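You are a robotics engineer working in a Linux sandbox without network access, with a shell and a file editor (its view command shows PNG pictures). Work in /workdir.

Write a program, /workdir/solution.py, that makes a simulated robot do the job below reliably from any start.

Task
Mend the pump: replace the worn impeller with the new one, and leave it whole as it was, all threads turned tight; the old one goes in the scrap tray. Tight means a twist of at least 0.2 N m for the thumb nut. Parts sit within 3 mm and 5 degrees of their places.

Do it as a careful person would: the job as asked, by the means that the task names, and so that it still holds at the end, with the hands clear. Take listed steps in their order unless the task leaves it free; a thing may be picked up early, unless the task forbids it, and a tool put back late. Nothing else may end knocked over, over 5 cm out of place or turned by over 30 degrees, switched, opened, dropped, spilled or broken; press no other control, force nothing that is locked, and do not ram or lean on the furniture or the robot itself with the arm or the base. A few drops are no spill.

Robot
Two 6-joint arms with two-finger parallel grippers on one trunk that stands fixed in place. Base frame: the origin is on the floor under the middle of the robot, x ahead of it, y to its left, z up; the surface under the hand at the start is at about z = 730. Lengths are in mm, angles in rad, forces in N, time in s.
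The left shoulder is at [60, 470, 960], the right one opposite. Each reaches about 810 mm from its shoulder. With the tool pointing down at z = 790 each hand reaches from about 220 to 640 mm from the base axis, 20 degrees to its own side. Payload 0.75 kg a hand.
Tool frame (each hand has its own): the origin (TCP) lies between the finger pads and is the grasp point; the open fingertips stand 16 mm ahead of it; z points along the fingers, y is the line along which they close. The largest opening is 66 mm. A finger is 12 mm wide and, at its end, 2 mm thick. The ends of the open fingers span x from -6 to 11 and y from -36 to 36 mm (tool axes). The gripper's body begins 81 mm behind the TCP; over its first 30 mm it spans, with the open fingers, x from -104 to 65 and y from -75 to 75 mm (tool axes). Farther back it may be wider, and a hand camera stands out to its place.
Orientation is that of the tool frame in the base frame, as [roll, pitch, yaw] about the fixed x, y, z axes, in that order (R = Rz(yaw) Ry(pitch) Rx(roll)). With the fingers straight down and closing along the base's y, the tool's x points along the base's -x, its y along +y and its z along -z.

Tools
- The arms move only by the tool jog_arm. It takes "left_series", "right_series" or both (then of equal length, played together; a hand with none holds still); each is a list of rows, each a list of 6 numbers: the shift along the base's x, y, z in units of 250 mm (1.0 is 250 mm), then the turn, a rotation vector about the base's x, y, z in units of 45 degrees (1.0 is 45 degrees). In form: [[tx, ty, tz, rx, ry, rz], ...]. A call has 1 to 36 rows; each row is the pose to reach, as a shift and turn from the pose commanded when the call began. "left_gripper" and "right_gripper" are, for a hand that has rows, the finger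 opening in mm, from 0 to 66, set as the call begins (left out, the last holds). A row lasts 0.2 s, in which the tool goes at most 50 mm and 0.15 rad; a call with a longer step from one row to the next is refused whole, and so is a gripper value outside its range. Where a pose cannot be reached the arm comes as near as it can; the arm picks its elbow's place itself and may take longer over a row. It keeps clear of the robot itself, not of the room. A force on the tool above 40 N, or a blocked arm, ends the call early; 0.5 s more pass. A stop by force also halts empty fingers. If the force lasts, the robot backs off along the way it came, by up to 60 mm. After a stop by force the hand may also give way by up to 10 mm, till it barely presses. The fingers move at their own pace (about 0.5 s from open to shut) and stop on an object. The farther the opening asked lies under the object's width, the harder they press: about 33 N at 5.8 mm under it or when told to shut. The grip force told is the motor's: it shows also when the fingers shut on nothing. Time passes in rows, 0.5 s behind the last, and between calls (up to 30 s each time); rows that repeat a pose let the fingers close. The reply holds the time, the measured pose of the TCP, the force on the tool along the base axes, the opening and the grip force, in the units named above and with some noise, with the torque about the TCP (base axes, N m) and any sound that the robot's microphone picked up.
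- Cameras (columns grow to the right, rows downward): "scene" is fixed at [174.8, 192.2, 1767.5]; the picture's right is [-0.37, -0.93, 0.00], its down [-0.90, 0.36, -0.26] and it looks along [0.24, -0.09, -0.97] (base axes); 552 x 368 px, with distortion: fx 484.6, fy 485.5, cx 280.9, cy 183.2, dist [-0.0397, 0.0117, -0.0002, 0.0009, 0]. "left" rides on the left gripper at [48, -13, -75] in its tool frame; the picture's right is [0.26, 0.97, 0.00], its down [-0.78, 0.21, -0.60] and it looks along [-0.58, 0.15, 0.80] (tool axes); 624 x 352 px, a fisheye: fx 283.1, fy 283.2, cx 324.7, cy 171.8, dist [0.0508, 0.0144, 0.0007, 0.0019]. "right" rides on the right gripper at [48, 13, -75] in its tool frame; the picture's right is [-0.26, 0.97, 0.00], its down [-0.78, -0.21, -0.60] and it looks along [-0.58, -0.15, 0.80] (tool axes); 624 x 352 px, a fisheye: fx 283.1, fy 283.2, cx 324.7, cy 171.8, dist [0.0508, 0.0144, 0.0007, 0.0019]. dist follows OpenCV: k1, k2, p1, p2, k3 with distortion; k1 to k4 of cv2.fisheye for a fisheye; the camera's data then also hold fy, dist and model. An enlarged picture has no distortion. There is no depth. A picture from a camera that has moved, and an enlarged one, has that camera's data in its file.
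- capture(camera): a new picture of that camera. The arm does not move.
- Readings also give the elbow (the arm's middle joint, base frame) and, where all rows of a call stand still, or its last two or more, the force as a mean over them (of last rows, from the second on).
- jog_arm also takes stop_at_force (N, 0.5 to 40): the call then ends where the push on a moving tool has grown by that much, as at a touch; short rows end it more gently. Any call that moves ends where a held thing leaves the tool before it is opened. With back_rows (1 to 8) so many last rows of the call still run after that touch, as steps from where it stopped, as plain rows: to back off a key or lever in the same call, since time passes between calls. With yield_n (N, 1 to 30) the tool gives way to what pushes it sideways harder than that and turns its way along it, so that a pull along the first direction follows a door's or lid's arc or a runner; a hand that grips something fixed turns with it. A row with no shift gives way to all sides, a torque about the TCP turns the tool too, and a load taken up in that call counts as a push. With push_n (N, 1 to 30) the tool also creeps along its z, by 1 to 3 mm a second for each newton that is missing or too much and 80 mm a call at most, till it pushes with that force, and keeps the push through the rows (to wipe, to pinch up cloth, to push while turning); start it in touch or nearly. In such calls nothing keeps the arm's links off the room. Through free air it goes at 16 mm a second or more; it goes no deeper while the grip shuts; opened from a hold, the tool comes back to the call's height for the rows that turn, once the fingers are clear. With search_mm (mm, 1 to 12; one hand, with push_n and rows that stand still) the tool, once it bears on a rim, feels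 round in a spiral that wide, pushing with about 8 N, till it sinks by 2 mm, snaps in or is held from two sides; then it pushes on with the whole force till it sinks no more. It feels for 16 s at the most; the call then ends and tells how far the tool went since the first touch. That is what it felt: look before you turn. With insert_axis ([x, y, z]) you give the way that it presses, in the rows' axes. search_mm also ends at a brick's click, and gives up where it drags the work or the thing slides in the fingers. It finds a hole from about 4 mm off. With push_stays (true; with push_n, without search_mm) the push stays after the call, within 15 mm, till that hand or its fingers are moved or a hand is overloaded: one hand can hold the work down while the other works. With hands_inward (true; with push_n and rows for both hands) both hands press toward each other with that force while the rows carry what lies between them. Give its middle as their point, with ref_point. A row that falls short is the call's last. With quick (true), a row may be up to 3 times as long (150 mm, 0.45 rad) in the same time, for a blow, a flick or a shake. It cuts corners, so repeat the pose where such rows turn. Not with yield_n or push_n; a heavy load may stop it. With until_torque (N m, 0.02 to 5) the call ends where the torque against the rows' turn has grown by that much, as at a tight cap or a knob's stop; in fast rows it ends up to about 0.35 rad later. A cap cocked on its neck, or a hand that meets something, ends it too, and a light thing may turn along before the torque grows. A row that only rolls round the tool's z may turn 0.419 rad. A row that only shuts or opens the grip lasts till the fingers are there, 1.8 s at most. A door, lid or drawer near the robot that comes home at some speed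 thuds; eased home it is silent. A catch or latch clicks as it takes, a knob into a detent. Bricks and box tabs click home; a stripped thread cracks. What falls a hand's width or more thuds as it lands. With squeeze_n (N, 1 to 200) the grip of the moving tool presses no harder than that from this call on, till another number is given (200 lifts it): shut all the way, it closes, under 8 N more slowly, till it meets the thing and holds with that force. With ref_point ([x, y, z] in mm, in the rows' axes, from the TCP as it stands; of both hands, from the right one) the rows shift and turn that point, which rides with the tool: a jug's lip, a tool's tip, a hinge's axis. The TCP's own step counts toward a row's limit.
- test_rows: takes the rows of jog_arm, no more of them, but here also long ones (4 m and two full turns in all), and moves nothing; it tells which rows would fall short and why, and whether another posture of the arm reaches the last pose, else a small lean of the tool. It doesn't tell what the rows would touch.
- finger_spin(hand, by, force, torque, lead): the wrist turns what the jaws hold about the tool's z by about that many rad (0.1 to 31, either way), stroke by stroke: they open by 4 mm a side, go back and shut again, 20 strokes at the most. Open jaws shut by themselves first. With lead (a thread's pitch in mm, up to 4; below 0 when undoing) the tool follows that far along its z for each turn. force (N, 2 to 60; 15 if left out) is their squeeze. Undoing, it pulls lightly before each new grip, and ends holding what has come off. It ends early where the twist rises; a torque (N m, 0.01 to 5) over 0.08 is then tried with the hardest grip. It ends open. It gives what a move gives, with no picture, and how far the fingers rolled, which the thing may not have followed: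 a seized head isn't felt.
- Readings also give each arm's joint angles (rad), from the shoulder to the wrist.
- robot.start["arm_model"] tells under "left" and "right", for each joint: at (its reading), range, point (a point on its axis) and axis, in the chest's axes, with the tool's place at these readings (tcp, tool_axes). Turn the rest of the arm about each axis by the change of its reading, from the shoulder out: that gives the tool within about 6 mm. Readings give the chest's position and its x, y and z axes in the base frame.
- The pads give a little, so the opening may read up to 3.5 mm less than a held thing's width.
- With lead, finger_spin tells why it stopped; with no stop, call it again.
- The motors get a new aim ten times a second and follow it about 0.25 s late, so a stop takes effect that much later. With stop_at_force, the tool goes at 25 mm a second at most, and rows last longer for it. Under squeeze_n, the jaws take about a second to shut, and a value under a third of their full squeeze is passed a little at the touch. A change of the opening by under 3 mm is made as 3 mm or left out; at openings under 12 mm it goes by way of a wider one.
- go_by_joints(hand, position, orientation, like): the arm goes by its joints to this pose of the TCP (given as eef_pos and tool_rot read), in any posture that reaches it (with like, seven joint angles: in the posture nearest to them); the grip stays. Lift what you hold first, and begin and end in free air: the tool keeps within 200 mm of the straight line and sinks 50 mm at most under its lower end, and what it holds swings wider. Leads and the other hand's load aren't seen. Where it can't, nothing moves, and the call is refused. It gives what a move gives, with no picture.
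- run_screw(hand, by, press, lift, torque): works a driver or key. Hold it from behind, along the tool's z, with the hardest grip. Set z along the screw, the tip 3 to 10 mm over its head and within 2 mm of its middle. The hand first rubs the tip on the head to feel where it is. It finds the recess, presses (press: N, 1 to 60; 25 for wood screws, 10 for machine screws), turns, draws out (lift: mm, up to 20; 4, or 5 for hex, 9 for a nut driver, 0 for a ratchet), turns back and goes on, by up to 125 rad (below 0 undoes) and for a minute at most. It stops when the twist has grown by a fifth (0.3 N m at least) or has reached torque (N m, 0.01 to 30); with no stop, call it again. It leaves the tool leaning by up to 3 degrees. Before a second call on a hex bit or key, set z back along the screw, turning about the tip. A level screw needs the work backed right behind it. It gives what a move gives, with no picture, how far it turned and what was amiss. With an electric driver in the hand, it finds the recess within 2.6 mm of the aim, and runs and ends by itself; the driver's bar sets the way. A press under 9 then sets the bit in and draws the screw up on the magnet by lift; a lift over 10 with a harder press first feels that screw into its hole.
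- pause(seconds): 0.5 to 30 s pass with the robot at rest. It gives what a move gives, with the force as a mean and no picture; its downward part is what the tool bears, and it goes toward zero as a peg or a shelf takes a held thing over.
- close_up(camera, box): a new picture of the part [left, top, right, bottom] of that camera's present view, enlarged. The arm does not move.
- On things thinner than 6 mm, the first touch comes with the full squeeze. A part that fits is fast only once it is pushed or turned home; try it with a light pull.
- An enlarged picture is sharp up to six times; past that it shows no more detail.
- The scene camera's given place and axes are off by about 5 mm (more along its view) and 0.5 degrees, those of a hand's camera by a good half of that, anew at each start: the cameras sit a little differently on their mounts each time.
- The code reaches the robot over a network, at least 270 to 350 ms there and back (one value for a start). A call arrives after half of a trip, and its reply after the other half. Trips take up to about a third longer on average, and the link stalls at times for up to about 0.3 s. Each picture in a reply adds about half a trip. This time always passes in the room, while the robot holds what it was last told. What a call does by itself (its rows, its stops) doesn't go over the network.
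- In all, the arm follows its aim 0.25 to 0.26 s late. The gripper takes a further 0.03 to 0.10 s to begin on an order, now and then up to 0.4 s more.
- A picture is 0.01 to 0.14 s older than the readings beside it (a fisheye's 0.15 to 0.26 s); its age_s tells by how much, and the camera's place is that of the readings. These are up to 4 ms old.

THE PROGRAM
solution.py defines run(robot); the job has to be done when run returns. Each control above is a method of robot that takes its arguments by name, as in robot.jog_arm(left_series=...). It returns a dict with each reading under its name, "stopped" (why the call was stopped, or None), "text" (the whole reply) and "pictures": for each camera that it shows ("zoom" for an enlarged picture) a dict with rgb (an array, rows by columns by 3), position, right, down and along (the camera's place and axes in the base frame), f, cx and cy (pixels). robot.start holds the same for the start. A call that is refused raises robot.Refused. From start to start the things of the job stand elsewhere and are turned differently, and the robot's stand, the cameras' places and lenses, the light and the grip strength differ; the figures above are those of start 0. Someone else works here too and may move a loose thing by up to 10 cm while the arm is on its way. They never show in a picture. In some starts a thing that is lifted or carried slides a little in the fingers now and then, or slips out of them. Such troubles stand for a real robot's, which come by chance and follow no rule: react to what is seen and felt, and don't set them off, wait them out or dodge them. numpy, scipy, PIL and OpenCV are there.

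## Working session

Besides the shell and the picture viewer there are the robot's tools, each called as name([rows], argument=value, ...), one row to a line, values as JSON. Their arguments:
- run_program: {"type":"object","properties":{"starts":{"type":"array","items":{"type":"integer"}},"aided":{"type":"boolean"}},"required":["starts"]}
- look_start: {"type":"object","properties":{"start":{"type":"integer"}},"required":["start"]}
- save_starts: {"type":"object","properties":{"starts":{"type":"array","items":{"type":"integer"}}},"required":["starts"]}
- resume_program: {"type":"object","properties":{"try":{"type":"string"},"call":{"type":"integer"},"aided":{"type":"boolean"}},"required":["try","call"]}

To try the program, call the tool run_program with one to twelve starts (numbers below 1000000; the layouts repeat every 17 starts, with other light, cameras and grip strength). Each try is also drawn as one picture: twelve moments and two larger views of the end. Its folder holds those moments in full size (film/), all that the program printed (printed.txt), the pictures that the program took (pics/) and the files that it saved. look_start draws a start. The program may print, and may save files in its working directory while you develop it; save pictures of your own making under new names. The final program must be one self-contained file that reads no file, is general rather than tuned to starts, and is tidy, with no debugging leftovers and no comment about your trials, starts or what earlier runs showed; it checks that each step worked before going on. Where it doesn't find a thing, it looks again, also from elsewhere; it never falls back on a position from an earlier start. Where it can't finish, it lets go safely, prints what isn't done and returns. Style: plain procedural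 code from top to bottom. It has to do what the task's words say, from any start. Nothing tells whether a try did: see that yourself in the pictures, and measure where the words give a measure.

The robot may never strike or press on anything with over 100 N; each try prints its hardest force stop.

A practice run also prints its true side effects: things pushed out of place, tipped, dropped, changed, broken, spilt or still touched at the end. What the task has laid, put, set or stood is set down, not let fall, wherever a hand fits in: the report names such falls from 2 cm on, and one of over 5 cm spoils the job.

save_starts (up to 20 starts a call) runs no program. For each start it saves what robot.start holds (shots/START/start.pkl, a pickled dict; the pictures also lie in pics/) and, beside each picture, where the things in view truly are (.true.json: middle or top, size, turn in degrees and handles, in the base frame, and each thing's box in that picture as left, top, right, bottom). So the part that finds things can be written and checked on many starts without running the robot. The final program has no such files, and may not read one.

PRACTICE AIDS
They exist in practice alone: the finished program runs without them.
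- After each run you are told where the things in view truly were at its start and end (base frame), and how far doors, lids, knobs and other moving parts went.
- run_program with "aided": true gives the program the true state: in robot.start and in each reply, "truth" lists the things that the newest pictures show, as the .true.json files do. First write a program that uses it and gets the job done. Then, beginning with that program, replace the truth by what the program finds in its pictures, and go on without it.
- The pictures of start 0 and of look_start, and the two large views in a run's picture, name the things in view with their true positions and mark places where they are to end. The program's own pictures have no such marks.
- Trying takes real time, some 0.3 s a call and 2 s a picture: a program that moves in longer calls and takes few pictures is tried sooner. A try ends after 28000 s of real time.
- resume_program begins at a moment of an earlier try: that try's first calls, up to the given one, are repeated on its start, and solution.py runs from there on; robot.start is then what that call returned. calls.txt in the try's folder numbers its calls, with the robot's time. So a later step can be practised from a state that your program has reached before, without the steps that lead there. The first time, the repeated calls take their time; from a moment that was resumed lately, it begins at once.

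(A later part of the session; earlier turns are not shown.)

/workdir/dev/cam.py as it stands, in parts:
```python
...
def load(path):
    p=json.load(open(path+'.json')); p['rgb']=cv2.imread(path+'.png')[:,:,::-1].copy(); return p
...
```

View /workdir/start0/pics/000_scene.png

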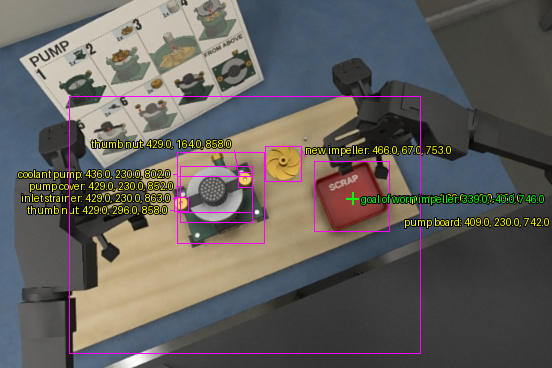

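```bash
cd /workdir; ls runs; ls runs/015_start1; nproc; free -g; grep -v "    move" runs/015_start1/dev.txt | cut -c1-190 | sed -n 1,130p
```

```text
002_start0
003_start0
004_start0
005_start0
006_start0
007_start16
007_start2
007_start4
007_start9
008_start1
008_start2
008_start20
008_start30
009_start0
009_start2
009_start4
009_start9
010_start0
010_start4
010_start9
011_start0
011_start4
012_start0
012_start2
013_start0
014_start0
015_start0
015_start1
015_start2
015_start3
calls.txt
dev.txt
film
film.png
fits.pkl
log.pkl
pics
printed.txt
solution.py
state_cal.pkl
state_nuts.pkl
state_open.pkl
state_swapped.pkl
2
               total        used        free      shared  buff/cache   available
Mem:               3           0           3           0           0           3
Swap:              0           0           0
[1 1s] REST right
[3 7s] REST left
[4 12s] FIND_FROM_AFAR pump
[6 12s]   fit 1 pump share 0.77 n 645 (438.4 138.5 744.1 | h 0.2 tilt -0.4 -0.0) moved [ 3.03  2.79  2.1   0.04 -0.41  0.23] 
[6 12s]   fit 2 pump share 0.77 n 646 (438.4 138.5 744.2 | h 0.2 tilt -0.4 -0.0) moved [ 3.01  2.78  2.15  0.07 -0.41 -7.22] 
[6 12s]   fit 3 pump share 0.77 n 649 (438.4 138.5 744.2 | h 0.2 tilt -0.4 -0.0) moved [ 3.01  2.77  2.17  0.01 -0.41  7.67] 
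[6 12s]   fit 4 pump share 0.23 n 196 (438.0 138.5 743.6 | h 90.3 tilt -0.1 -0.0) moved [ 2.64  2.82  1.57  0.01 -0.11  0.26] 
[6 12s] FIND_FROM_AFAR scrap tray
[8 12s]   fit 5 scrap tray share 0.58 n 134 (348.4 -132.5 744.7 | h 90.1 tilt 0.0 0.0) moved [-6.61 -0.38  2.67 -0.03  0.04  0.14] 
[8 12s]   fit 6 scrap tray share 0.62 n 163 (348.3 -132.5 744.8 | h 90.2 tilt 0.0 0.0) moved [-6.66 -0.31  2.83 -0.    0.05 -7.28] 
[8 12s]   fit 7 scrap tray share 0.59 n 137 (348.4 -132.5 744.7 | h 90.1 tilt 0.0 0.0) moved [-6.61 -0.38  2.67 -0.03  0.04  7.59] 
[8 12s]   fit 8 scrap tray share 0.36 n 94 (345.5 -129.1 741.4 | h -177.7 tilt 0.0 -0.0) moved [-9.49  3.08 -0.59  0.01  0.01  2.27] 
[8 12s] FIND_FROM_AFAR new impeller
[10 12s]   fit 9 new impeller share 0.80 n 135 (481.0 -134.1 743.9 | h 2.3 tilt -0.0 -0.0) moved [-2.41 -1.85  1.92  0.01 -0.05  2.3 ] [(470.0, -142.0, 753.0, 120.0, 0)]
[12 24s]   fit 10 pump share 0.75 n 542 (438.2 133.3 739.5 | h 0.6 tilt -1.8 -1.1) moved [-0.21 -5.19 -2.47  1.09 -1.78  0.42] [(436.0, 130.0, 802.0, -90.0, 0)]
[12 24s]   fit 11 pump share 0.75 n 542 (438.2 133.3 739.5 | h 0.6 tilt -1.8 -1.1) moved [-0.21 -5.19 -2.47  1.09 -1.78  0.42] [(436.0, 130.0, 802.0, -90.0, 0)]
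[12 24s]   fit 12 pump share 0.75 n 546 (438.1 133.3 739.6 | h 0.6 tilt -1.8 -1.1) moved [ 6.79  2.23 -2.    2.04 -2.77  1.38] [(436.0, 130.0, 802.0, -90.0, 0)]
[14 30s]   fit 13 pump share 0.80 n 343 (435.7 135.1 741.6 | h 0.3 tilt -0.2 0.8) moved [-2.71 -3.35 -0.37 -0.76 -0.19  0.05] [(436.0, 130.0, 802.0, -90.0, 0)]
[16 37s]   fit 14 pump share 0.78 n 364 (438.7 138.0 741.6 | h 0.2 tilt 0.3 0.0) moved [ 0.34 -0.49 -0.41 -0.04  0.31 -0.05] [(436.0, 130.0, 802.0, -90.0, 0)]
[18 43s]   fit 15 pump share 0.80 n 607 (438.9 139.3 742.4 | h 0.3 tilt -0.1 -0.1) moved [ 0.54  0.82  0.36  0.05 -0.09  0.12] [(436.0, 130.0, 802.0, -90.0, 0)]
[18 43s]   fit 16 fingers share 1.00 n 72 (0.9 2.2 2.7 | h 0.0 tilt 0.1 -0.1) moved [0.85 2.21 2.66 0.08 0.08 0.04] 
[18 43s]   fit 17 fingers share 1.00 n 72 (0.9 2.2 2.6 | h 0.0 tilt 0.1 -0.1) moved [0.86 2.21 5.61 0.08 0.07 0.04] 
[18 43s]   fit 18 fingers share 1.00 n 72 (0.8 2.2 2.7 | h 0.0 tilt 0.1 -0.1) moved [ 0.85  2.21 -0.35  0.08  0.08  0.03] 
[18 43s]   fit 19 fingers share 0.76 n 55 (3.0 -0.7 -4.6 | h -0.6 tilt 0.0 -0.2) moved [ 2.98 -0.69  1.36  0.24  0.02 -0.57] 
[18 43s]   fit 20 fingers share 1.00 n 72 (0.8 2.2 2.7 | h 0.0 tilt 0.1 -0.1) moved [ 0.85  2.21 -3.33  0.07  0.08  0.03] 
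[18 43s] calib left [-0.94 -0.45  0.3   2.06  1.27 -1.78] [13.34  8.58 -0.81] [-0.83 -2.27 -2.54 -0.06 -0.39 -0.05]
[18 43s] CHECKPOINT cal call 18
[18 43s] UNDO left right thumb nut
[21 50s]   fit 21 pump share 0.76 n 272 (438.2 138.6 742.6 | h 0.4 tilt 0.0 0.0) moved [-0.19  0.09  0.57 -0.03  0.    0.13] [(436.0, 130.0, 802.0, -90.0, 0)]
[25 57s]     settle 2 off [-0.21  0.35 -0.72  0.18  0.18  0.05] trim [-0.61 -0.61 -0.48  1.12  1.3  -0.62]
[26 60s]     roll -2.850 at -2.843 32 [  0.2  -65.86 130.69] F [ 0.8 -1.1  0.3] T [0.13 0.05 0.01] w 32.0 0
[27 64s]     roll 2.850 at 2.841 0 [  0.42 -66.45 131.07] F [ 2.4 -2.2  1.4] T [ 0.1  -0.04 -0.05] w 24.7 33
[28 69s]     roll -2.850 at -2.842 32 [  0.91 -66.53 132.45] F [-0.1 -1.2  0.8] T [-0.01 -0.02  0.  ] w 31.7 0
[29 74s]     roll 2.850 at 2.836 22 [  0.62 -66.83 132.85] F [ 1.8 -1.5  0.7] T [ 0.01  0.07 -0.01] w 25.2 18
[30 78s]     roll -2.850 at -2.835 32 [  1.01 -66.33 132.54] F [ 3.7 -4.5  0.5] T [0.1  0.1  0.01] w 32.0 0
[31 83s]     roll 2.850 at 2.837 22 [  0.81 -66.73 133.15] F [ 2.6 -2.9  6.9] T [0.14 0.16 0.  ] w 25.0 19
[32 87s]     roll -2.850 at -2.839 32 [  1.41 -66.21 131.92] F [ 0.5 -0.4  0.7] T [0.09 0.04 0.  ] w 32.0 0
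[33 91s]     roll 2.850 at 2.834 22 [  0.92 -66.93 132.76] F [ 2.1 -2.5  0.9] T [-0.01  0.   -0.03] w 24.7 16
[34 96s]     roll -2.850 at -2.839 32 [  0.91 -66.12 131.23] F [ 1.  -0.5  0.3] T [-0.03 -0.01  0.03] w 31.7 0
[35 100s]     roll 2.850 at 2.839 22 [  0.52 -66.74 131.96] F [-0.7  0.8  0.8] T [ 0.03  0.02 -0.04] w 24.4 16
[36 104s]     roll -2.850 at -2.845 32 [  1.42 -67.03 132.35] F [ 2.1 -3.6  1.2] T [0.06 0.   0.01] w 32.5 0
[37 109s]     roll 2.850 at 2.845 22 [  0.72 -67.32 132.94] F [ 2.6 -2.9  5.5] T [ 0.07  0.16 -0.03] w 24.7 16
[38 114s]     roll -2.850 at -2.846 32 [  1.31 -66.02 131.62] F [ 3.6 -4.6  0.2] T [0.02 0.07 0.02] w 31.7 0
[39 118s]     roll 2.850 at 2.836 22 [  0.83 -67.23 132.15] F [ 3.8 -4.7  5.4] T [0.14 0.1  0.01] w 24.7 16
[40 122s]     roll -2.850 at -2.845 32 [  1.12 -66.53 131.95] F [ 1.1 -1.7  0. ] T [-0.02 -0.05  0.03] w 31.7 0
[41 127s]     roll 2.850 at 2.835 22 [  1.11 -66.74 133.46] F [ 2.4 -3.2  0.6] T [0.06 0.09 0.01] w 25.2 19
[42 130s]     roll 0.030 at 0.039 32 [  0.78 -65.95 133.97] F [-0.7  2.  -0.4] T [0.02 0.1  0.03] w 32.0 0
[43 132s] PARK left right thumb nut
[43 132s] PICK left right thumb nut
[45 134s]   fit 22 pump share 0.85 n 291 (437.8 138.3 742.5 | h 0.4 tilt 0.0 0.0) moved [-0.41 -0.33 -0.1  -0.04  0.03  0.01] [(436.0, 130.0, 802.0, -90.0, 0)]
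[51 144s]     settle 4 off [ 0.25  0.47  0.58  0.25  0.26 -0.07] trim [ 0.63 -4.27  7.12  1.02 -6.1   0.31]
[52 146s]     fingers 0 F [ 3.3 -4.   1.5] T [ 0.15  0.07 -0.01] w 24.2 33
[52 146s] CHECK_GRASP left
[53 146s]   fit 23 right thumb nut share 0.50 n 28 (438.7 72.6 856.7 | h 0.4 tilt -0.0 -0.0) moved [ 0.06  0.16  0.54 -0.02  0.05  0.  ] [(429.0, 196.0, 858.0, -90.0, 0), (429.0, 63.0, 864.0
[57 157s] CHECK_GRASP left
[58 157s]   fit 24 right thumb nut share 0.40 n 22 (365.4 317.2 773.9 | h 42.9 tilt 0.1 0.1) moved [-0.49  0.13  0.92  0.04 -0.04  0.  ] [(429.0, 196.0, 858.0, -90.0, 0), (357.0, 309.0, 781.
[58 157s] SET_DOWN left
[61 164s]     fingers 39 F [ 0.3 -0.4  0.2] T [0.05 0.11 0.01] w 39.3 0
[64 168s]   fit 25 right thumb nut share 0.58 n 52 (366.9 317.7 744.0 | h 42.6 tilt 0.0 0.0) moved [-0.03  0.06  1.4  -0.01  0.   -0.  ] [(429.0, 196.0, 858.0, -90.0, 0), (358.0, 309.0, 750.
[64 168s] UNDO left left thumb nut
[68 176s]   fit 26 pump share 0.72 n 223 (438.3 138.8 742.9 | h 0.0 tilt -0.0 -0.1) moved [ 0.53  0.52  0.43  0.06 -0.   -0.32] [(436.0, 130.0, 802.0, -90.0, 0)]
[73 185s]     settle 3 off [-0.18  0.22  0.07  0.29  0.23  0.03] trim [ 0.22 -2.69  5.58  2.05 -8.49  0.33]
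[74 188s]     roll -2.850 at -2.837 32 [  0.72  64.98 128.64] F [ 3.1 -1.8 -0.1] T [-0.01  0.06  0.01] w 32.0 0
[75 193s]     roll 2.850 at 2.831 0 [  0.84  64.53 129.38] F [ 3.8 -2.3  2.1] T [ 0.07 -0.05 -0.01] w 24.2 33
[76 197s]     roll -2.850 at -2.839 32 [  0.74  64.29 128.92] F [ 3.7 -4.2  0.5] T [ 0.06  0.09 -0.04] w 32.2 0
[77 202s]     roll 2.850 at 2.834 22 [  0.54  64.53 129.37] F [ 0.7 -1.9  0.2] T [-0.05 -0.09  0.  ] w 24.7 13
[78 206s]     roll -2.850 at -2.840 32 [  0.94  64.2  129.61] F [ 3.8 -2.6  0.1] T [ 0.12  0.09 -0.01] w 31.7 0
[79 210s]     roll 2.850 at 2.839 22 [  0.34  64.46 130.04] F [ 3.3 -2.4  2.6] T [0.02 0.03 0.02] w 24.7 16
[80 214s]     roll -2.850 at -2.837 32 [  1.21  65.11 130.49] F [ 1.9 -1.2 -0.3] T [0.06 0.04 0.01] w 31.7 0
[81 219s]     roll 2.850 at 2.832 22 [  0.45  64.25 130.94] F [ 3.1 -3.9  4.3] T [ 0.11  0.06 -0.04] w 24.7 16
[82 223s]     roll -2.850 at -2.832 32 [  0.71  65.31 131.08] F [ 1.5 -1.4  0. ] T [ 0.07  0.03 -0.03] w 31.7 0
[83 228s]     roll 2.850 at 2.835 22 [  0.52  64.74 131.65] F [ 1.4 -1.4  7.1] T [ 0.16  0.09 -0.01] w 25.0 19
[84 232s]     roll -2.850 at -2.840 32 [  0.04  64.9  129.4 ] F [ 3.9 -3.4  0.4] T [ 0.06  0.09 -0.02] w 32.0 0
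[85 237s]     roll 2.850 at 2.828 22 [  0.33  65.24 130.05] F [ 3.4 -1.2  5.1] T [ 0.2   0.06 -0.06] w 25.2 18
[86 241s]     roll -2.850 at -2.837 32 [  0.64  63.82 130.59] F [ 3.7 -3.1  1.1] T [ 0.06  0.09 -0.02] w 32.0 0
[87 246s]     roll 2.850 at 2.832 22 [  1.06  63.97 130.73] F [ 2.8 -2.2  1.4] T [ 0.06  0.06 -0.02] w 24.4 18
[88 250s]     roll -2.850 at -2.834 32 [  0.73  64.83 129.98] F [ 3.7 -3.2 -0.5] T [0.04 0.12 0.01] w 31.5 0
[89 254s]     roll 2.850 at 2.840 22 [  0.24  65.24 130.14] F [ 1.4 -1.1 -1.6] T [0.   0.02 0.  ] w 24.4 16
[90 257s]     roll 0.030 at 0.042 32 [ -1.36  66.3  133.26] F [-4.4  2.5 -0.8] T [-0.06 -0.13 -0.04] w 31.5 0
[91 259s] PARK left left thumb nut
[91 259s] PICK left left thumb nut
[93 261s]   fit 27 pump share 0.65 n 197 (438.0 138.6 743.1 | h -0.1 tilt 0.0 -0.0) moved [-0.3  -0.15  0.23  0.01  0.01 -0.11] [(436.0, 130.0, 802.0, -90.0, 0)]
[98 270s]     settle 3 off [ 0.44  0.32  0.25  0.28  0.37 -0.16] trim [  0.36  -4.43   8.2    1.4  -12.34   2.3 ]
[99 272s]     fingers 0 F [-1.2  0.9  0. ] T [-0.06 -0.13 -0.03] w 25.0 33
[99 272s] CHECK_GRASP left
[100 272s]   fit 28 left thumb nut share 0.43 n 24 (438.2 204.7 857.6 | h -0.0 tilt -0.1 -0.0) moved [-0.18  0.29  0.44  0.03  0.    0.  ] [(429.0, 196.0, 864.0, -8.0, 0), (358.0, 309.0, 750
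[104 281s] CHECK_GRASP left
[105 281s]   fit 29 left thumb nut share 0.39 n 22 (438.2 318.0 772.7 | h 24.8 tilt 0.1 -0.0) moved [-0.19  0.16  0.32  0.   -0.05 -0.  ] [(430.0, 309.0, 780.0, 17.0, 0), (358.0, 309.0, 750.
[105 281s] SET_DOWN left
[108 287s]     fingers 39 F [ 0.7 -0.1  0. ] T [0.01 0.11 0.06] w 39.0 0
[111 291s]   fit 30 left thumb nut share 0.55 n 49 (439.5 318.0 744.7 | h 24.8 tilt 0.0 0.0) moved [-0.35  0.1   1.84 -0.    0.    0.02] [(431.0, 309.0, 750.0, 17.0, 0), (358.0, 309.0, 750.0
[111 291s] CHECKPOINT nuts call 111
[111 291s] PARK left strainer
[111 291s] PICK left strainer
[114 298s]   fit 31 pump share 0.83 n 315 (438.4 138.0 742.1 | h 0.3 tilt -0.0 0.0) moved [ 0.44 -0.59 -1.03 -0.01 -0.    0.4 ] [(436.0, 130.0, 802.0, -90.0, 0)]
[117 304s]     settle 1 off [ 0.17 -0.17  0.05  0.29  0.23 -0.02] trim [  0.06  -5.2   11.27   0.94 -16.31   0.81]
[118 306s]     fingers 0 F [ 2.3 -1.3  1. ] T [0.03 0.12 0.05] w 51.2 33
[118 306s] CHECK_GRASP left
[119 306s]   fit 32 strainer share 0.82 n 199 (439.1 138.0 846.6 | h 0.2 tilt -0.2 0.1) moved [ 0.01 -0.09  1.01 -0.21 -0.03 -0.06] [(430.0, 129.0, 863.0, -90.0, 0)]
[123 318s] CHECK_GRASP left
[124 318s]   fit 33 strainer share 0.82 n 211 (356.8 444.3 774.4 | h 0.5 tilt -0.2 -0.2) moved [-0.06 -0.06  0.9  -0.13  0.12 -0.01] [(348.0, 436.0, 791.0, -90.0, 0)]
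[124 318s] SET_DOWN left
[128 326s]     fingers 66 F [-1.  -0.4  0. ] T [-0.02 -0.1  -0.05] w 66.0 0
[131 330s]   fit 34 strainer share 0.87 n 249 (357.5 444.1 742.7 | h 0.7 tilt 0.0 0.0) moved [-0.53 -0.35 -0.43 -0.    0.01  0.02] [(349.0, 435.0, 759.0, -90.0, 0)]
[131 330s] PARK left cover
[131 330s] PICK left cover
[135 339s]   fit 35 pump share 0.85 n 201 (438.4 138.2 742.0 | h 0.3 tilt -0.0 0.0) moved [-0.03  0.15 -0.13 -0.01 -0.01 -0.05] [(436.0, 130.0, 802.0, -90.0, 0)]
[139 346s]     settle 2 off [ 0.18  0.31  1.06 -0.18 -0.07 -0.25] trim [ -0.37  -5.23  12.78   4.39 -17.69  -2.31]
[140 348s]     fingers 0 F [-0.2  0.  -0.5] T [ 0.04 -0.1   0.  ] w 42.1 33
[140 348s] CHECK_GRASP left
[141 348s]   fit 36 cover share 0.87 n 98 (439.2 137.9 839.9 | h 0.3 tilt -0.2 -0.1) moved [ 0.41 -0.08  0.04  0.03 -0.15  0.11] [(429.0, 129.0, 852.0, -90.0, 0)]
[145 360s] CHECK_GRASP left
[146 360s]   fit 37 cover share 0.71 n 99 (488.6 443.7 772.6 | h 0.6 tilt -0.5 -0.1) moved [ 0.33 -0.07  0.05 -0.22 -0.18  0.02] [(480.0, 434.0, 784.0, -90.0, 0)]
[146 360s] SET_DOWN left
[149 366s]     fingers 57 F [1.5 0.2 0.9] T [-0.01  0.08 -0.03] w 57.2 0
[152 370s]   fit 38 cover share 0.90 n 140 (489.6 443.4 743.0 | h 0.7 tilt -0.0 0.0) moved [-0.03 -0.46  0.95 -0.   -0.01  0.2 ] [(481.0, 434.0, 754.0, -90.0, 0)]
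[152 370s] PARK left hub cap
[152 370s] PICK left hub cap
[156 379s]   fit 39 pump share 0.76 n 280 (438.4 138.2 742.1 | h 0.4 tilt 0.0 -0.0) moved [0.01 0.02 0.11 0.01 0.02 0.15] [(436.0, 130.0, 802.0, -90.0, 0)]
[159 385s]     settle 1 off [-0.   -0.25  0.54  0.24  0.57  0.03] trim [  0.46  -5.16  10.34   4.65 -15.82  -2.9 ]
[160 387s]     fingers 0 F [-2.7  2.3  0.1] T [-0.08 -0.17 -0.01] w 16.9 33
[160 387s] CHECK_GRASP left
[161 387s]   fit 40 hub cap share 1.00 n 33 (439.1 138.3 842.1 | h 0.4 tilt -0.4 0.2) moved [ 0.41  0.22  0.04 -0.2  -0.34 -0.  ] [(429.0, 130.0, 849.0, -90.0, 0)]
[162 390s] TEXT heard: pop
[165 397s] CHECK_GRASP left
[166 397s]   fit 41 hub cap share 0.55 n 18 (509.9 318.2 771.9 | h 12.0 tilt -0.3 -0.0) moved [ 0.25  0.29  0.03 -0.09 -0.07 -0.  ] [(500.0, 309.0, 778.0, -78.0, 0)]
[166 397s] SET_DOWN left
[169 403s]     fingers 31 F [ 0.3 -1.3 -0.1] T [0.03 0.07 0.  ] w 30.9 0
[172 407s]   fit 42 hub cap share 0.70 n 50 (510.8 318.3 742.7 | h 11.8 tilt -0.0 0.0) moved [ 0.05  0.69  0.77 -0.   -0.   -0.  ] [(501.0, 308.0, 749.0, -79.0, 0)]
[172 407s] CHECKPOINT open call 172
```

```bash
cd /workdir; sed -n '/CHECKPOINT swapped/,$p' runs/015_start1/dev.txt | cut -c1-200 | head -90; grep CHECKPOINT runs/015_start*/dev.txt; cat dev2/x6.py | head -60
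```

```text
[247 561s] CHECKPOINT swapped call 247
[247 561s] INSTALL left new impeller
[247 561s] PICK left new impeller
[248 567s]     move left (308.9 18.5 1009.0 | h -62.9 tilt 0.0 0.0) off [ 0.18 -0.58  3.8  -0.45 -0.08 -0.08] F [ 1.7 -3.5  1.7] T [0.14 0.06 0.  ] w 66.0 0
[249 570s]     move left (308.9 18.5 814.0 | h -62.9 tilt 0.0 0.0) off [ 1.1  -1.24  0.88 -0.05 -0.    0.25] F [-0.1  1.  -1.3] T [-0.08 -0.06  0.  ] w 66.0 0
[250 570s]   fit 78 new impeller share 0.72 n 92 (309.2 20.7 741.9 | h 61.4 tilt 0.0 -0.0) moved [ 0.27  2.25 -0.56  0.    0.01 -0.54] [(299.0, 12.0, 753.0, 180.0, 0)]
[251 572s]     move left (309.2 20.7 787.4 | h -62.8 tilt 0.0 0.0) off [-0.67 -0.82  0.69  0.03  0.1   0.16] F [-0.8  1.  -1.5] T [-0.09 -0.08 -0.04] w 33.0 0
[252 574s]     move left (309.2 20.7 771.4 | h -62.8 tilt 0.0 0.0) off [-0.63 -0.12  0.9  -0.06  0.01  0.12] F [ 1.1 -3.8 -1. ] T [0.1  0.   0.01] w 33.0 0
[253 576s]     settle 1 off [-0.3   0.39 -0.42 -0.21 -0.08  0.13] trim [ -0.76  -7.17  15.32   2.98 -19.41  -1.96]
[254 578s]     fingers 0 F [ 1.7 -3.7  0.6] T [0.16 0.05 0.01] w 18.2 33
[254 578s] CHECK_GRASP left
[255 578s]   fit 79 new impeller share 0.75 n 71 (309.4 20.8 741.4 | h 61.4 tilt -0.0 -0.2) moved [-0.01  0.09 -0.27  0.14  0.1   0.  ] [(299.0, 12.0, 753.0, -179.0, 0)]
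[256 580s]     move left (309.2 21.1 778.7 | h -62.7 tilt 0.2 -0.2) off [-1.05  1.45 -5.02  0.33  0.33 -0.07] F [ 3.3 -5.1 -3.5] T [ 0.05  0.01 -0.02] w 18.2 33
[256 580s] INSERT left
[257 583s]     move left (308.1 22.6 924.0 | h -62.8 tilt -0.1 0.1) off [-0.02 -0.17 -2.02  0.07  0.01 -0.12] F [ 2.5 -3.2 -0.5] T [0.05 0.03 0.04] w 18.2 33
[258 586s]     move left (438.1 138.5 924.0 | h -43.0 tilt 0.1 -0.2) off [ 0.58  0.94 -2.32  0.34  0.33  0.19] F [-0.1  0.7 -2.4] T [ 0.05  0.1  -0.02] w 18.2 33
[259 587s]     move left (438.1 138.5 892.8 | h -43.0 tilt 0.1 -0.2) off [ 1.19 -0.57  0.47 -0.01 -0.13 -0.03] F [ 0.1  1.5 -1.6] T [-0.1  -0.1  -0.02] w 18.2 32
[260 587s]   fit 80 pump share 0.51 n 54 (438.1 138.3 741.9 | h 0.8 tilt 0.0 0.0) moved [-0.35  0.04  0.19 -0.    0.01  0.3 ] [(436.0, 130.0, 802.0, -90.0, 0)]
[260 587s] CHECK_GRASP left
[261 587s]   fit 81 new impeller share 0.62 n 55 (440.1 137.6 863.0 | h 81.1 tilt -0.2 -0.0) moved [ 0.43 -0.14 -1.02 -0.06 -0.09 -0.  ] [(431.0, 129.0, 875.0, -159.0, 0)]
[262 590s]     move left (437.8 138.6 883.0 | h -43.0 tilt 0.1 -0.2) off [ 0.51 -0.1  -1.59  0.06  0.02 -0.23] F [ 3.2 -2.1 -1.5] T [ 0.09  0.1  -0.02] w 18.2 33
[266 596s]     settle 4 off [ 0.2  -0.3  -0.48  0.15  0.11  0.1 ] trim [ -0.24 -10.51  16.07   3.56 -17.91  -2.11]
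[267 599s]     move left (437.8 138.6 874.0 | h -43.0 tilt 0.1 -0.2) off [-0.23  0.51 -3.26  0.24  0.18  0.16] F [ 2.  -2.3 -3.9] T [-0.14 -0.05  0.  ] w 18.2 33
[268 601s]     move left (437.5 139.1 865.0 | h -43.0 tilt 0.1 -0.2) off [-0.14  0.22 -0.46  0.01  0.07  0.08] F [ 0.5  0.  -4.7] T [-0.11 -0.16 -0.04] w 18.2 33
[269 603s]     move left (437.5 139.1 855.0 | h -43.0 tilt 0.1 -0.2) off [ 0.05  0.26 -0.57 -0.18 -0.16 -0.26] F [ 1.1 -0.3 -5. ] T [-0.09 -0.12  0.02] w 18.2 33
[270 605s]     move left (437.5 139.1 846.5 | h -43.0 tilt 0.1 -0.2) off [ 0.2  -0.01  3.23 -0.24 -0.25 -0.23] F [-1.1  1.1 -1.2] T [ 0.08 -0.03 -0.02] w 18.2 33
[271 607s]     fingers 29 F [-1.7  2.5  0. ] T [-0.02 -0.01 -0.02] w 29.1 0
[272 608s]     move left (437.8 139.0 861.8 | h -43.2 tilt 0.4 -0.4) off [ 0.51 -0.42  0.97 -0.13 -0.11  0.06] F [ 3.6 -3.2 -0.8] T [0.06 0.09 0.05] w 29.1 0
[273 611s]     move left (437.8 139.0 891.8 | h -43.2 tilt 0.4 -0.4) off [-0.83  0.39  0.92 -0.13 -0.03  0.02] F [-0.2  0.5 -1.3] T [ 0.05 -0.02 -0.03] w 66.0 0
[274 611s]   fit 82 pump share 0.63 n 206 (438.4 138.2 742.1 | h 0.6 tilt 0.0 -0.0) moved [ 0.35 -0.02  0.22  0.    0.02 -0.17] [(436.0, 130.0, 802.0, -90.0, 0)]
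[274 611s] INSTALL left hub cap
[274 611s] PICK left hub cap
[275 613s]     move left (437.2 139.1 924.0 | h -43.3 tilt 0.5 -0.5) off [-0.49  0.12  1.06 -0.23 -0.15  0.08] F [ 3.6 -2.9  0.8] T [ 0.09  0.04 -0.02] w 66.0 0
[276 616s]     move left (510.8 318.3 924.0 | h -31.6 tilt 0.0 0.0) off [-0.45  0.21  0.64  0.05  0.17 -0.27] F [ 0.8 -0.1 -1.1] T [ 0.05  0.   -0.05] w 66.0 0
[277 619s]     move left (510.8 318.3 803.7 | h -31.6 tilt 0.0 0.0) off [ 0.65  0.91  1.11  0.05 -0.16  0.27] F [-2.1  1.  -1.4] T [-0.07 -0.11 -0.03] w 66.0 0
[278 619s]   fit 83 hub cap share 0.72 n 51 (510.9 317.9 742.7 | h 11.8 tilt 0.0 0.0) moved [ 0.08 -0.45 -0.01 -0.    0.    0.  ] [(501.0, 308.0, 749.0, -79.0, 0)]
[279 622s]     move left (510.9 317.9 777.7 | h -31.6 tilt 0.0 0.0) off [ 0.11  0.07  0.29  0.01 -0.14 -0.04] F [ 2.6 -1.3 -1.3] T [0.   0.13 0.02] w 30.9 0
[280 624s]     move left (510.9 317.9 761.7 | h -31.6 tilt 0.0 0.0) off [ 0.24 -0.19  0.42  0.12 -0.18  0.13] F [ 0.1  0.8 -0.3] T [-0.03 -0.1  -0.01] w 30.9 0
[280 624s]     settle 0 off [ 0.24 -0.19  0.42  0.12 -0.18  0.13] trim [ -0.25  -7.15  13.55   4.28 -16.55  -3.35]
[281 625s]     fingers 0 F [-3.6  1.5  0.6] T [-0.05 -0.08 -0.02] w 16.9 33
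[281 625s] CHECK_GRASP left
[282 625s]   fit 84 hub cap share 0.67 n 22 (510.8 318.0 743.0 | h 11.8 tilt -0.1 -0.0) moved [-0.06  0.46  0.29 -0.02 -0.01 -0.  ] [(501.0, 309.0, 749.0, -79.0, 0)]
[283 627s]     move left (510.7 317.5 770.3 | h -31.5 tilt -0.0 0.2) off [ 0.44  0.11 -0.99  0.01 -0.12  0.1 ] F [ 2.2 -0.1 -0.7] T [ 0.05  0.11 -0.05] w 16.9 33
[283 627s] INSERT left
[284 631s]     move left (511.2 317.6 924.0 | h -31.4 tilt 0.1 0.2) off [ 0.42 -0.62 -1.4  -0.01 -0.06 -0.13] F [-1.2  0.  -1.2] T [-0.05 -0.05  0.01] w 16.9 34
[285 634s]     move left (438.4 138.3 924.0 | h -43.0 tilt -0.1 0.1) off [-1.37  0.   -0.12  0.1   0.22  0.  ] F [-2.2  2.3 -2.8] T [-0.11 -0.05 -0.01] w 16.9 33
[286 636s]     move left (438.4 138.3 883.8 | h -43.0 tilt -0.1 0.1) off [ 0.59  0.26  0.47 -0.04  0.17 -0.3 ] F [ 2.7 -2.4  0.4] T [ 0.09  0.03 -0.04] w 16.9 33
[287 636s]   fit 85 pump share 0.64 n 140 (438.3 138.5 742.1 | h 0.5 tilt -0.0 0.0) moved [-0.13  0.22 -0.01 -0.01 -0.   -0.13] [(436.0, 130.0, 802.0, -90.0, 0)]
[287 636s] CHECK_GRASP left
[288 636s]   fit 86 hub cap share 0.88 n 22 (439.0 138.6 863.9 | h 0.0 tilt 0.0 0.2) moved [ 0.12  0.4   0.21 -0.15 -0.17  0.  ] [(429.0, 130.0, 871.0, -90.0, 0)]
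[289 639s]     move left (438.2 138.5 873.8 | h -43.0 tilt -0.1 0.1) off [-0.01 -0.21  1.06 -0.04 -0.05 -0.13] F [-0.7  0.8 -0.6] T [-0.05 -0.11 -0.02] w 16.9 33
[290 640s]     settle 1 off [-0.11 -0.21  0.66 -0.04 -0.05 -0.13] trim [ -0.16  -7.56  14.74   3.58 -18.2   -0.99]
[291 643s]     move left (438.2 138.5 864.8 | h -43.0 tilt -0.1 0.1) off [-0.04 -0.2   0.08 -0.11  0.02  0.03] F [-0.1  0.4 -1.7] T [-0.11 -0.15 -0.04] w 16.9 33
[292 645s]     move left (438.2 138.3 859.3 | h -43.0 tilt -0.1 0.1) off [ 1.03 -0.87  3.47 -0.13 -0.19  0.16] F [ 0.9 -0.3  5.9] T [0.09 0.   0.02] w 16.9 33
[293 647s]     fingers 27 F [ 0.9 -0.8  0.7] T [0.07 0.03 0.  ] w 26.8 0
[294 649s]     move left (439.1 137.4 874.7 | h -42.8 tilt 0.1 0.0) off [ 0.71 -0.22  0.37 -0.06 -0.11 -0.17] F [-0.6  0.3 -1.2] T [-0.07 -0.09  0.  ] w 26.8 0
[295 651s]     move left (439.1 137.4 904.7 | h -42.8 tilt 0.1 0.0) off [ 0.62 -0.79  0.55 -0.21  0.04  0.06] F [ 2.3 -2.6  0.9] T [0.07 0.1  0.  ] w 65.8 0
[296 651s]   fit 87 pump share 0.69 n 244 (438.3 138.3 741.8 | h 0.5 tilt 0.0 0.0) moved [-0.01 -0.12 -0.35 -0.01  0.03  0.03] [(436.0, 130.0, 802.0, -90.0, 0)]
[296 651s] INSTALL left cover
[296 651s] PICK left cover
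[297 653s]     move left (440.0 136.5 924.0 | h -42.8 tilt 0.3 -0.1) off [ 0.83 -0.5  -1.78 -0.07 -0.14 -0.18] F [ 1.4 -1.5  0. ] T [ 0.02 -0.05 -0.01] w 65.8 0
[298 657s]     move left (489.6 443.4 924.0 | h -4.8 tilt 0.0 0.0) off [-0.76 -0.98 -0.37 -0.06  0.36 -0.27] F [-1.2  0.4 -0.7] T [ 0.05  0.   -0.01] w 65.8 0
[299 659s]     move left (489.6 443.4 812.0 | h -4.8 tilt 0.0 0.0) off [ 0.28  0.59  1.51  0.01 -0.23  0.13] F [ 2.4 -0.4  0.6] T [0.04 0.14 0.  ] w 65.8 0
[300 659s]   fit 88 cover share 0.91 n 154 (489.2 443.4 742.6 | h 0.9 tilt 0.0 -0.0) moved [-0.45  0.04 -0.41  0.    0.    0.2 ] [(481.0, 434.0, 754.0, -90.0, 0)]
[301 662s]     move left (489.2 443.4 785.6 | h -4.8 tilt 0.0 0.0) off [-0.7   0.05 -0.09  0.07  0.05  0.01] F [ 1.9  0.2 -0.8] T [ 0.04 -0.11 -0.01] w 56.9 0
[302 664s]     move left (489.2 443.4 769.6 | h -4.8 tilt 0.0 0.0) off [-1.9   0.03  0.86  0.01  0.05  0.12] F [-3.3  0.8 -0.2] T [-0.03 -0.09  0.04] w 56.9 0
[306 670s]     settle 4 off [-0.1  -0.08  0.71 -0.02 -0.58  0.02] trim [ -0.33  -6.48  11.53   3.11 -17.93  -2.61]
[307 672s]     fingers 0 F [ 3.3  0.2 -0.8] T [ 0.16  0.18 -0.01] w 42.9 33
[307 672s] CHECK_GRASP left
[308 672s]   fit 89 cover share 0.76 n 99 (490.4 443.7 742.5 | h 1.2 tilt -0.4 0.0) moved [ 1.1   0.06 -0.02  0.   -0.46  0.26] [(481.0, 434.0, 754.0, -89.0, 0)]
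[309 674s]     move left (489.6 443.6 778.3 | h -5.0 tilt 0.6 -0.0) off [-1.13 -0.01 -1.66  0.01  0.3   0.05] F [-1.7  1.1 -2.5] T [ 0.01 -0.16 -0.05] w 42.9 32
[309 674s] INSERT left
[310 677s]     move left (488.4 443.6 924.0 | h -4.9 tilt 0.4 -0.0) off [-1.26 -0.9  -3.31 -0.04  0.3  -0.22] F [-2.1  0.7 -3.3] T [ 0.   -0.12 -0.01] w 42.9 33
[311 681s]     move left (438.5 138.3 924.0 | h -5.4 tilt 0.7 -0.0) off [ 0.51  0.59 -0.67 -0.05  0.55  0.05] F [-3.2  3.9 -3.3] T [-0.09 -0.02  0.  ] w 42.9 33
[312 682s]     move left (438.5 138.3 903.6 | h -5.4 tilt 0.7 -0.0) off [-0.   -2.34 -1.82 -0.27  0.31 -0.06] F [ 0.5 -0.9 -2.9] T [-0.04 -0.12  0.02] w 42.9 33
[313 682s]   fit 90 pump share 0.43 n 12 (439.1 138.9 741.7 | h 0.6 tilt -0.0 0.0) moved [ 0.82  0.6  -0.05 -0.   -0.    0.15] [(436.0, 130.0, 802.0, -90.0, 0)]
[313 682s] SEARCH left pump
[315 686s]     move left (438.7 136.1 944.0 | h -5.5 tilt 0.3 -0.3) off [ 0.53 -1.35 -2.15 -0.08  0.2  -0.2 ] F [ 3.9 -3.2 -1.7] T [ 0.1   0.06 -0.02] w 42.9 32
[316 689s]     move left (387.1 186.1 944.0 | h -43.0 tilt 0.0 0.0) off [ 0.26 -1.25 -2.27  0.09 -0.14 -0.26] F [ 1.7 -2.5 -3. ] T [-0.01 -0.04  0.04] w 42.9 32
[318 694s]     move left (370.5 121.0 944.0 | h 14.3 tilt 0.0 0.0) off [ 0.33  0.88  0.13 -0.51  0.26 -0.08] F [-1.2  1.3 -2.2] T [ 0.06  0.   -0.01] w 42.9 33
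[320 702s]     move left (450.8 207.2 944.0 | h -100.3 tilt 0.0 0.0) off [-0.26  1.3  -0.32  0.54 -0.57 -0.15] F [ 0.6 -0.2 -1.7] T [ 0.04  0.06 -0.02] w 42.9 33
[321 702s] REST left
[322 708s]     move left (330.1 599.9 1010.0 | h 25.8 tilt 0.0 0.0) off [-0.35 -1.95 -1.44 -0.07  0.27 -0.21] F [-0.1  0.2 -3.7] T [-0.01  0.01 -0.02] w 42.9 33
[322 708s] FIND_FROM_AFAR pump
[324 708s]   fit 91 pump share 0.86 n 499 (438.2 138.3 744.7 | h 0.4 tilt -0.3 0.0) moved [ 2.82  2.61  2.7  -0.01 -0.32  0.38] 
[325 715s]     move left (438.4 138.3 1008.6 | h -5.5 tilt 0.7 -0.0) off [ 1.65  0.32 -1.19 -0.27  0.31  0.09] F [ 0.6 -0.1 -2.8] T [-0.07 -0.03 -0.02] w 42.9 33
[326 718s]     move left (438.4 138.3 903.8 | h -5.5 tilt 0.7 -0.0) off [-0.15  0.67  2.39 -0.23  0.14 -0.  ] F [-1.1  1.1 -2.7] T [-0.04 -0.11  0.01] w 42.9 32
[327 718s]   fit 92 pump share 0.37 n 13 (438.8 139.0 742.0 | h 0.4 tilt -0.0 -0.0) moved [ 0.66  0.71  0.01  0.   -0.   -0.  ] [(436.0, 130.0, 802.0, -90.0, 0)]
[327 718s] SEARCH left pump
[329 721s]     move left (438.4 139.2 944.0 | h -5.5 tilt 0.6 -0.2) off [-0.57 -0.57 -1.5   0.08  0.29 -0.13] F [ 2.3 -4.  -1.4] T [0.09 0.11 0.  ] w 42.9 32
runs/015_start0/dev.txt:[18 40s] CHECKPOINT cal call 18
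runs/015_start0/dev.txt:[104 274s] CHECKPOINT nuts call 104
runs/015_start0/dev.txt:[170 396s] CHECKPOINT open call 170
runs/015_start0/dev.txt:[220 512s] CHECKPOINT swapped call 220
runs/015_start1/dev.txt:[18 43s] CHECKPOINT cal call 18
runs/015_start1/dev.txt:[111 291s] CHECKPOINT nuts call 111
runs/015_start1/dev.txt:[172 407s] CHECKPOINT open call 172
runs/015_start1/dev.txt:[247 561s] CHECKPOINT swapped call 247
runs/015_start2/dev.txt:[18 41s] CHECKPOINT cal call 18
runs/015_start2/dev.txt:[102 268s] CHECKPOINT nuts call 102

def zoom_at(arm, view, point, size=110):
    m = project(view, point); c = np.clip(m - size / 2, 0, np.array(view.image.shape[1::-1]) - size).astype(int).tolist()
    return arm.robot.close_up(camera=arm.side, box=c + [e + size for e in c])

def pinch_pose(arm, point, heading):
    pose = hand_pose(arm, point + 11 * UP, heading)
    return make_pose(point - 11 * pose[:3, 2], pose[:3, :3])

def st(left, t, ref=np.zeros(3)): say(t, 'pos', tool_pose(left)[:3, 3] - ref, 'j6 %.2f' % left.joints[5], 'F', left.force, 'T', left.torque, 'w', left.width, left.squeeze)
def tr(*names): say('   TRUTH', [(t['name'], t['centre'], t['size'], t['yaw'], t['tilt']) for t in DEV.last.get('truth', []) if 'centre' in t and (t['name'] in names or not names)])
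def track(left, bench):
    v = look(left); r = fit(v, assembly(bench), [bench.ground], STANDING)
    if r.share > .5: put_pump(bench, upright(r.pose[:3, 3], heading_of(r.pose)))
    return v
def park(left, bench, part, xy, opening, zoom=130):
    T = tool_pose(left); left.held, left.grasp = part, inverse(T) @ part.pose; part.seated = False
    move(left, raised(T, 12), step=4, free=False); st(left, 'lift'); move(left, raised(T, 55), step=20)
    v = look(left); tr(part.name); zoom_at(left, v, part.pose[:3, 3] + [0, 0, 8], zoom)
    dest = bench.pump.pose @ upright([*xy, 0], 0); dest[:3, :3] = rotation(UP * (heading_of(part.pose) - np.arctan2(-T[1, 0], -T[0, 0]))) 
    g = dest @ inverse(left.grasp)
    move(left, raised(g, T[2, 3] + 50 - g[2, 3])); move(left, raised(g, 10)); move(left, raised(g, -1), step=4, free=False); st(left, 'down', g[:3, 3])
    left.held = None; set_fingers(left, opening); part.pose = dest
    move(left, raised(g, 50), step=20); v = look(left); tr(part.name); zoom_at(left, v, part.pose[:3, 3] + [0, 0, 8], zoom)
    move(left, raised(g, 170))

def zm(left, p, size=150):
    v = look(left); zoom_at(left, v, p, size); say('ZOOM', DEV.n); return v
def main(robot):
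    S = restore('/workdir/runs/013_start0/state_cover.pkl', robot); bench, left, right = S.bench, S.left, S.right
    P = bench.pump.pose[:3, 3]
    move(left, pinch_pose(left, P + [0, 0, 150], 0), opening=30); v = track(left, bench); P = bench.pump.pose[:3, 3]
    g = pinch_pose(left, P + [0, 0, 108], 0); move(left, g, step=12); settle(left, g); set_fingers(left, 0); st(left, 'grip')
    cap = make_thing('hub cap', [], 9, 14); cap.pose = raised(bench.pump.pose, 100)
    park(left, bench, cap, (70, 180), 30, 120)
    move(left, pinch_pose(left, P + [0, 0, 150], 0), opening=30); v = track(left, bench); P = bench.pump.pose[:3, 3]; zm(left, P + [0, 0, 100], 200)
    g = pinch_pose(left, P + [0, 0, 96], 0); move(left, g, step=12); settle(left, g); set_fingers(left, 0); st(left, 'grip')
    for k in range(1, 8):
        move(left, raised(g, 4 * k), step=2, free=False); st(left, 'pull', g[:3, 3])
    move(left, raised(g, 70), step=10, free=False); zm(left, P + [0, 0, 150], 300)
    T = pinch_pose(left, P + [-90, -270, 150], -1.0); move(left, T); zm(left, P + [-90, -270, 130], 300)
    T = pinch_pose(left, P + [-90, -270, 22], -1.0); move(left, raised(T, 12)); move(left, raised(T, -1), step=4, free=False); st(left, 'down', T[:3, 3]); set_fingers(left, 30)
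    move(left, raised(T, 80)); zm(left, P + [-90, -270, 10], 300); tr('worn impeller')
    N = P + [37, -163, 0]
    move(left, hand_pose(left, N + [-30, 0, 160], -1.0), opening=66); zm(left, N + [0, 0, 10], 200)
    move(left, hand_pose(left, N + [-20, 0, 90], -1.5), opening=66); zm(left, N + [0, 0, 10], 200)
    move(left, hand_pose(left, N + [-30, 0, 200], -1.0), opening=66)
    for pose in stations_round(left, bench, [(40, 190, 0, 0), (100, 150, 0, 0.5)]):
        move(left, pose, opening=66); track(left, bench); zm(left, P + [0, 0, 95], 200)
    checkpoint('open', bench=bench, left=left, right=right)
run = dev_main(main)
```

```bash
cd /workdir; cat runs/015_start1/printed.txt | tail -40; cat shots/1/pics/000_scene.true.json | head -c 2500
```

```text
k)
                ~^^^^^^^^^
  File "solution.py", line 1083, in insert
    approach(arm, bench, bench.pump, lambda: seating_pose(arm, bench), depth + 14)
    ~~~~~~~~^^^^^^^^^^^^^^^^^^^^^^^^^^^^^^^^^^^^^^^^^^^^^^^^^^^^^^^^^^^^^^^^^^^^^^
  File "solution.py", line 953, in approach
    raise RuntimeError("the %s could not be approached" % thing.name)
RuntimeError: the pump could not be approached

{"time_s": 0.0, "things": [{"name": "new impeller", "centre": [470.0, -142.0, 753.0], "size": [80.0, 80.0, 22.0], "yaw": 120.0, "tilt": 0, "foot_top_z": [742.0, 764.0], "box": [356, 177, 379, 197]}, {"name": "pump cover", "centre": [429.0, 130.0, 852.0], "size": [156.0, 112.0, 24.0], "yaw": -90.0, "tilt": 0, "foot_top_z": [840.0, 864.0], "box": [237, 120, 298, 163]}, {"name": "inlet strainer", "centre": [429.0, 130.0, 863.0], "size": [156.0, 54.0, 34.0], "yaw": -90.0, "tilt": 0, "foot_top_z": [846.0, 880.0], "box": [237, 124, 298, 156]}, {"name": "thumb nut", "centre": [429.0, 196.0, 858.0], "size": [26.0, 26.0, 16.0], "yaw":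 -90.0, "tilt": 0, "foot_top_z": [850.0, 866.0], "box": [237, 122, 248, 134]}, {"name": "thumb nut", "centre": [429.0, 64.0, 858.0], "size": [26.0, 26.0, 16.0], "yaw": -90.0, "tilt": 0, "foot_top_z": [850.0, 866.0], "box": [288, 142, 298, 154]}, {"name": "scrap tray", "top": [339.0, -140.0, 746.0], "size": [124.0, 114.0], "yaw": -90.0}, {"name": "scrap tray", "centre": [339.0, -140.0, 754.0], "size": [130.0, 120.0, 25.0], "yaw": -90.0, "tilt": 0, "foot_top_z": [742.0, 767.0], "box": [322, 196, 387, 258]}, {"name": "coolant pump", "centre": [436.0, 130.0, 802.0], "size": [160.0, 146.0, 120.0], "yaw": -90.0, "tilt": 0, "foot_top_z": [742.0, 862.0], "box": [232, 119, 305, 188]}, {"name": "pump board", "centre": [409.0, 130.0, 742.0], "size": [800.0, 320.0, 24.0], "yaw": -90.0, "tilt": 0, "foot_top_z": [730.0, 754.0], "box": [105, 78, 416, 283]}]}
```

```bash
cd /workdir; grep -l finger_spin runs/*/calls.txt; grep -h "finger_spin\|until_torque" runs/*/calls.txt | cut -c1-200 | head -20; python3 - <<'E'
import pickle,glob
for f in sorted(glob.glob('runs/*/log.pkl')):
    try: L=pickle.load(open(f,'rb'))
    except Exception as e: continue
    for l in L:
        if isinstance(l,dict) and l.get('name')=='finger_spin': print(f,l['kw'],l['r'].get('text')[:600].replace('\n',' | '))
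E
```

```text
runs/005_start0/calls.txt
38 118.8 s finger_spin
40 215.0 s finger_spin
42 272.0 s finger_spin
44 334.9 s finger_spin
```

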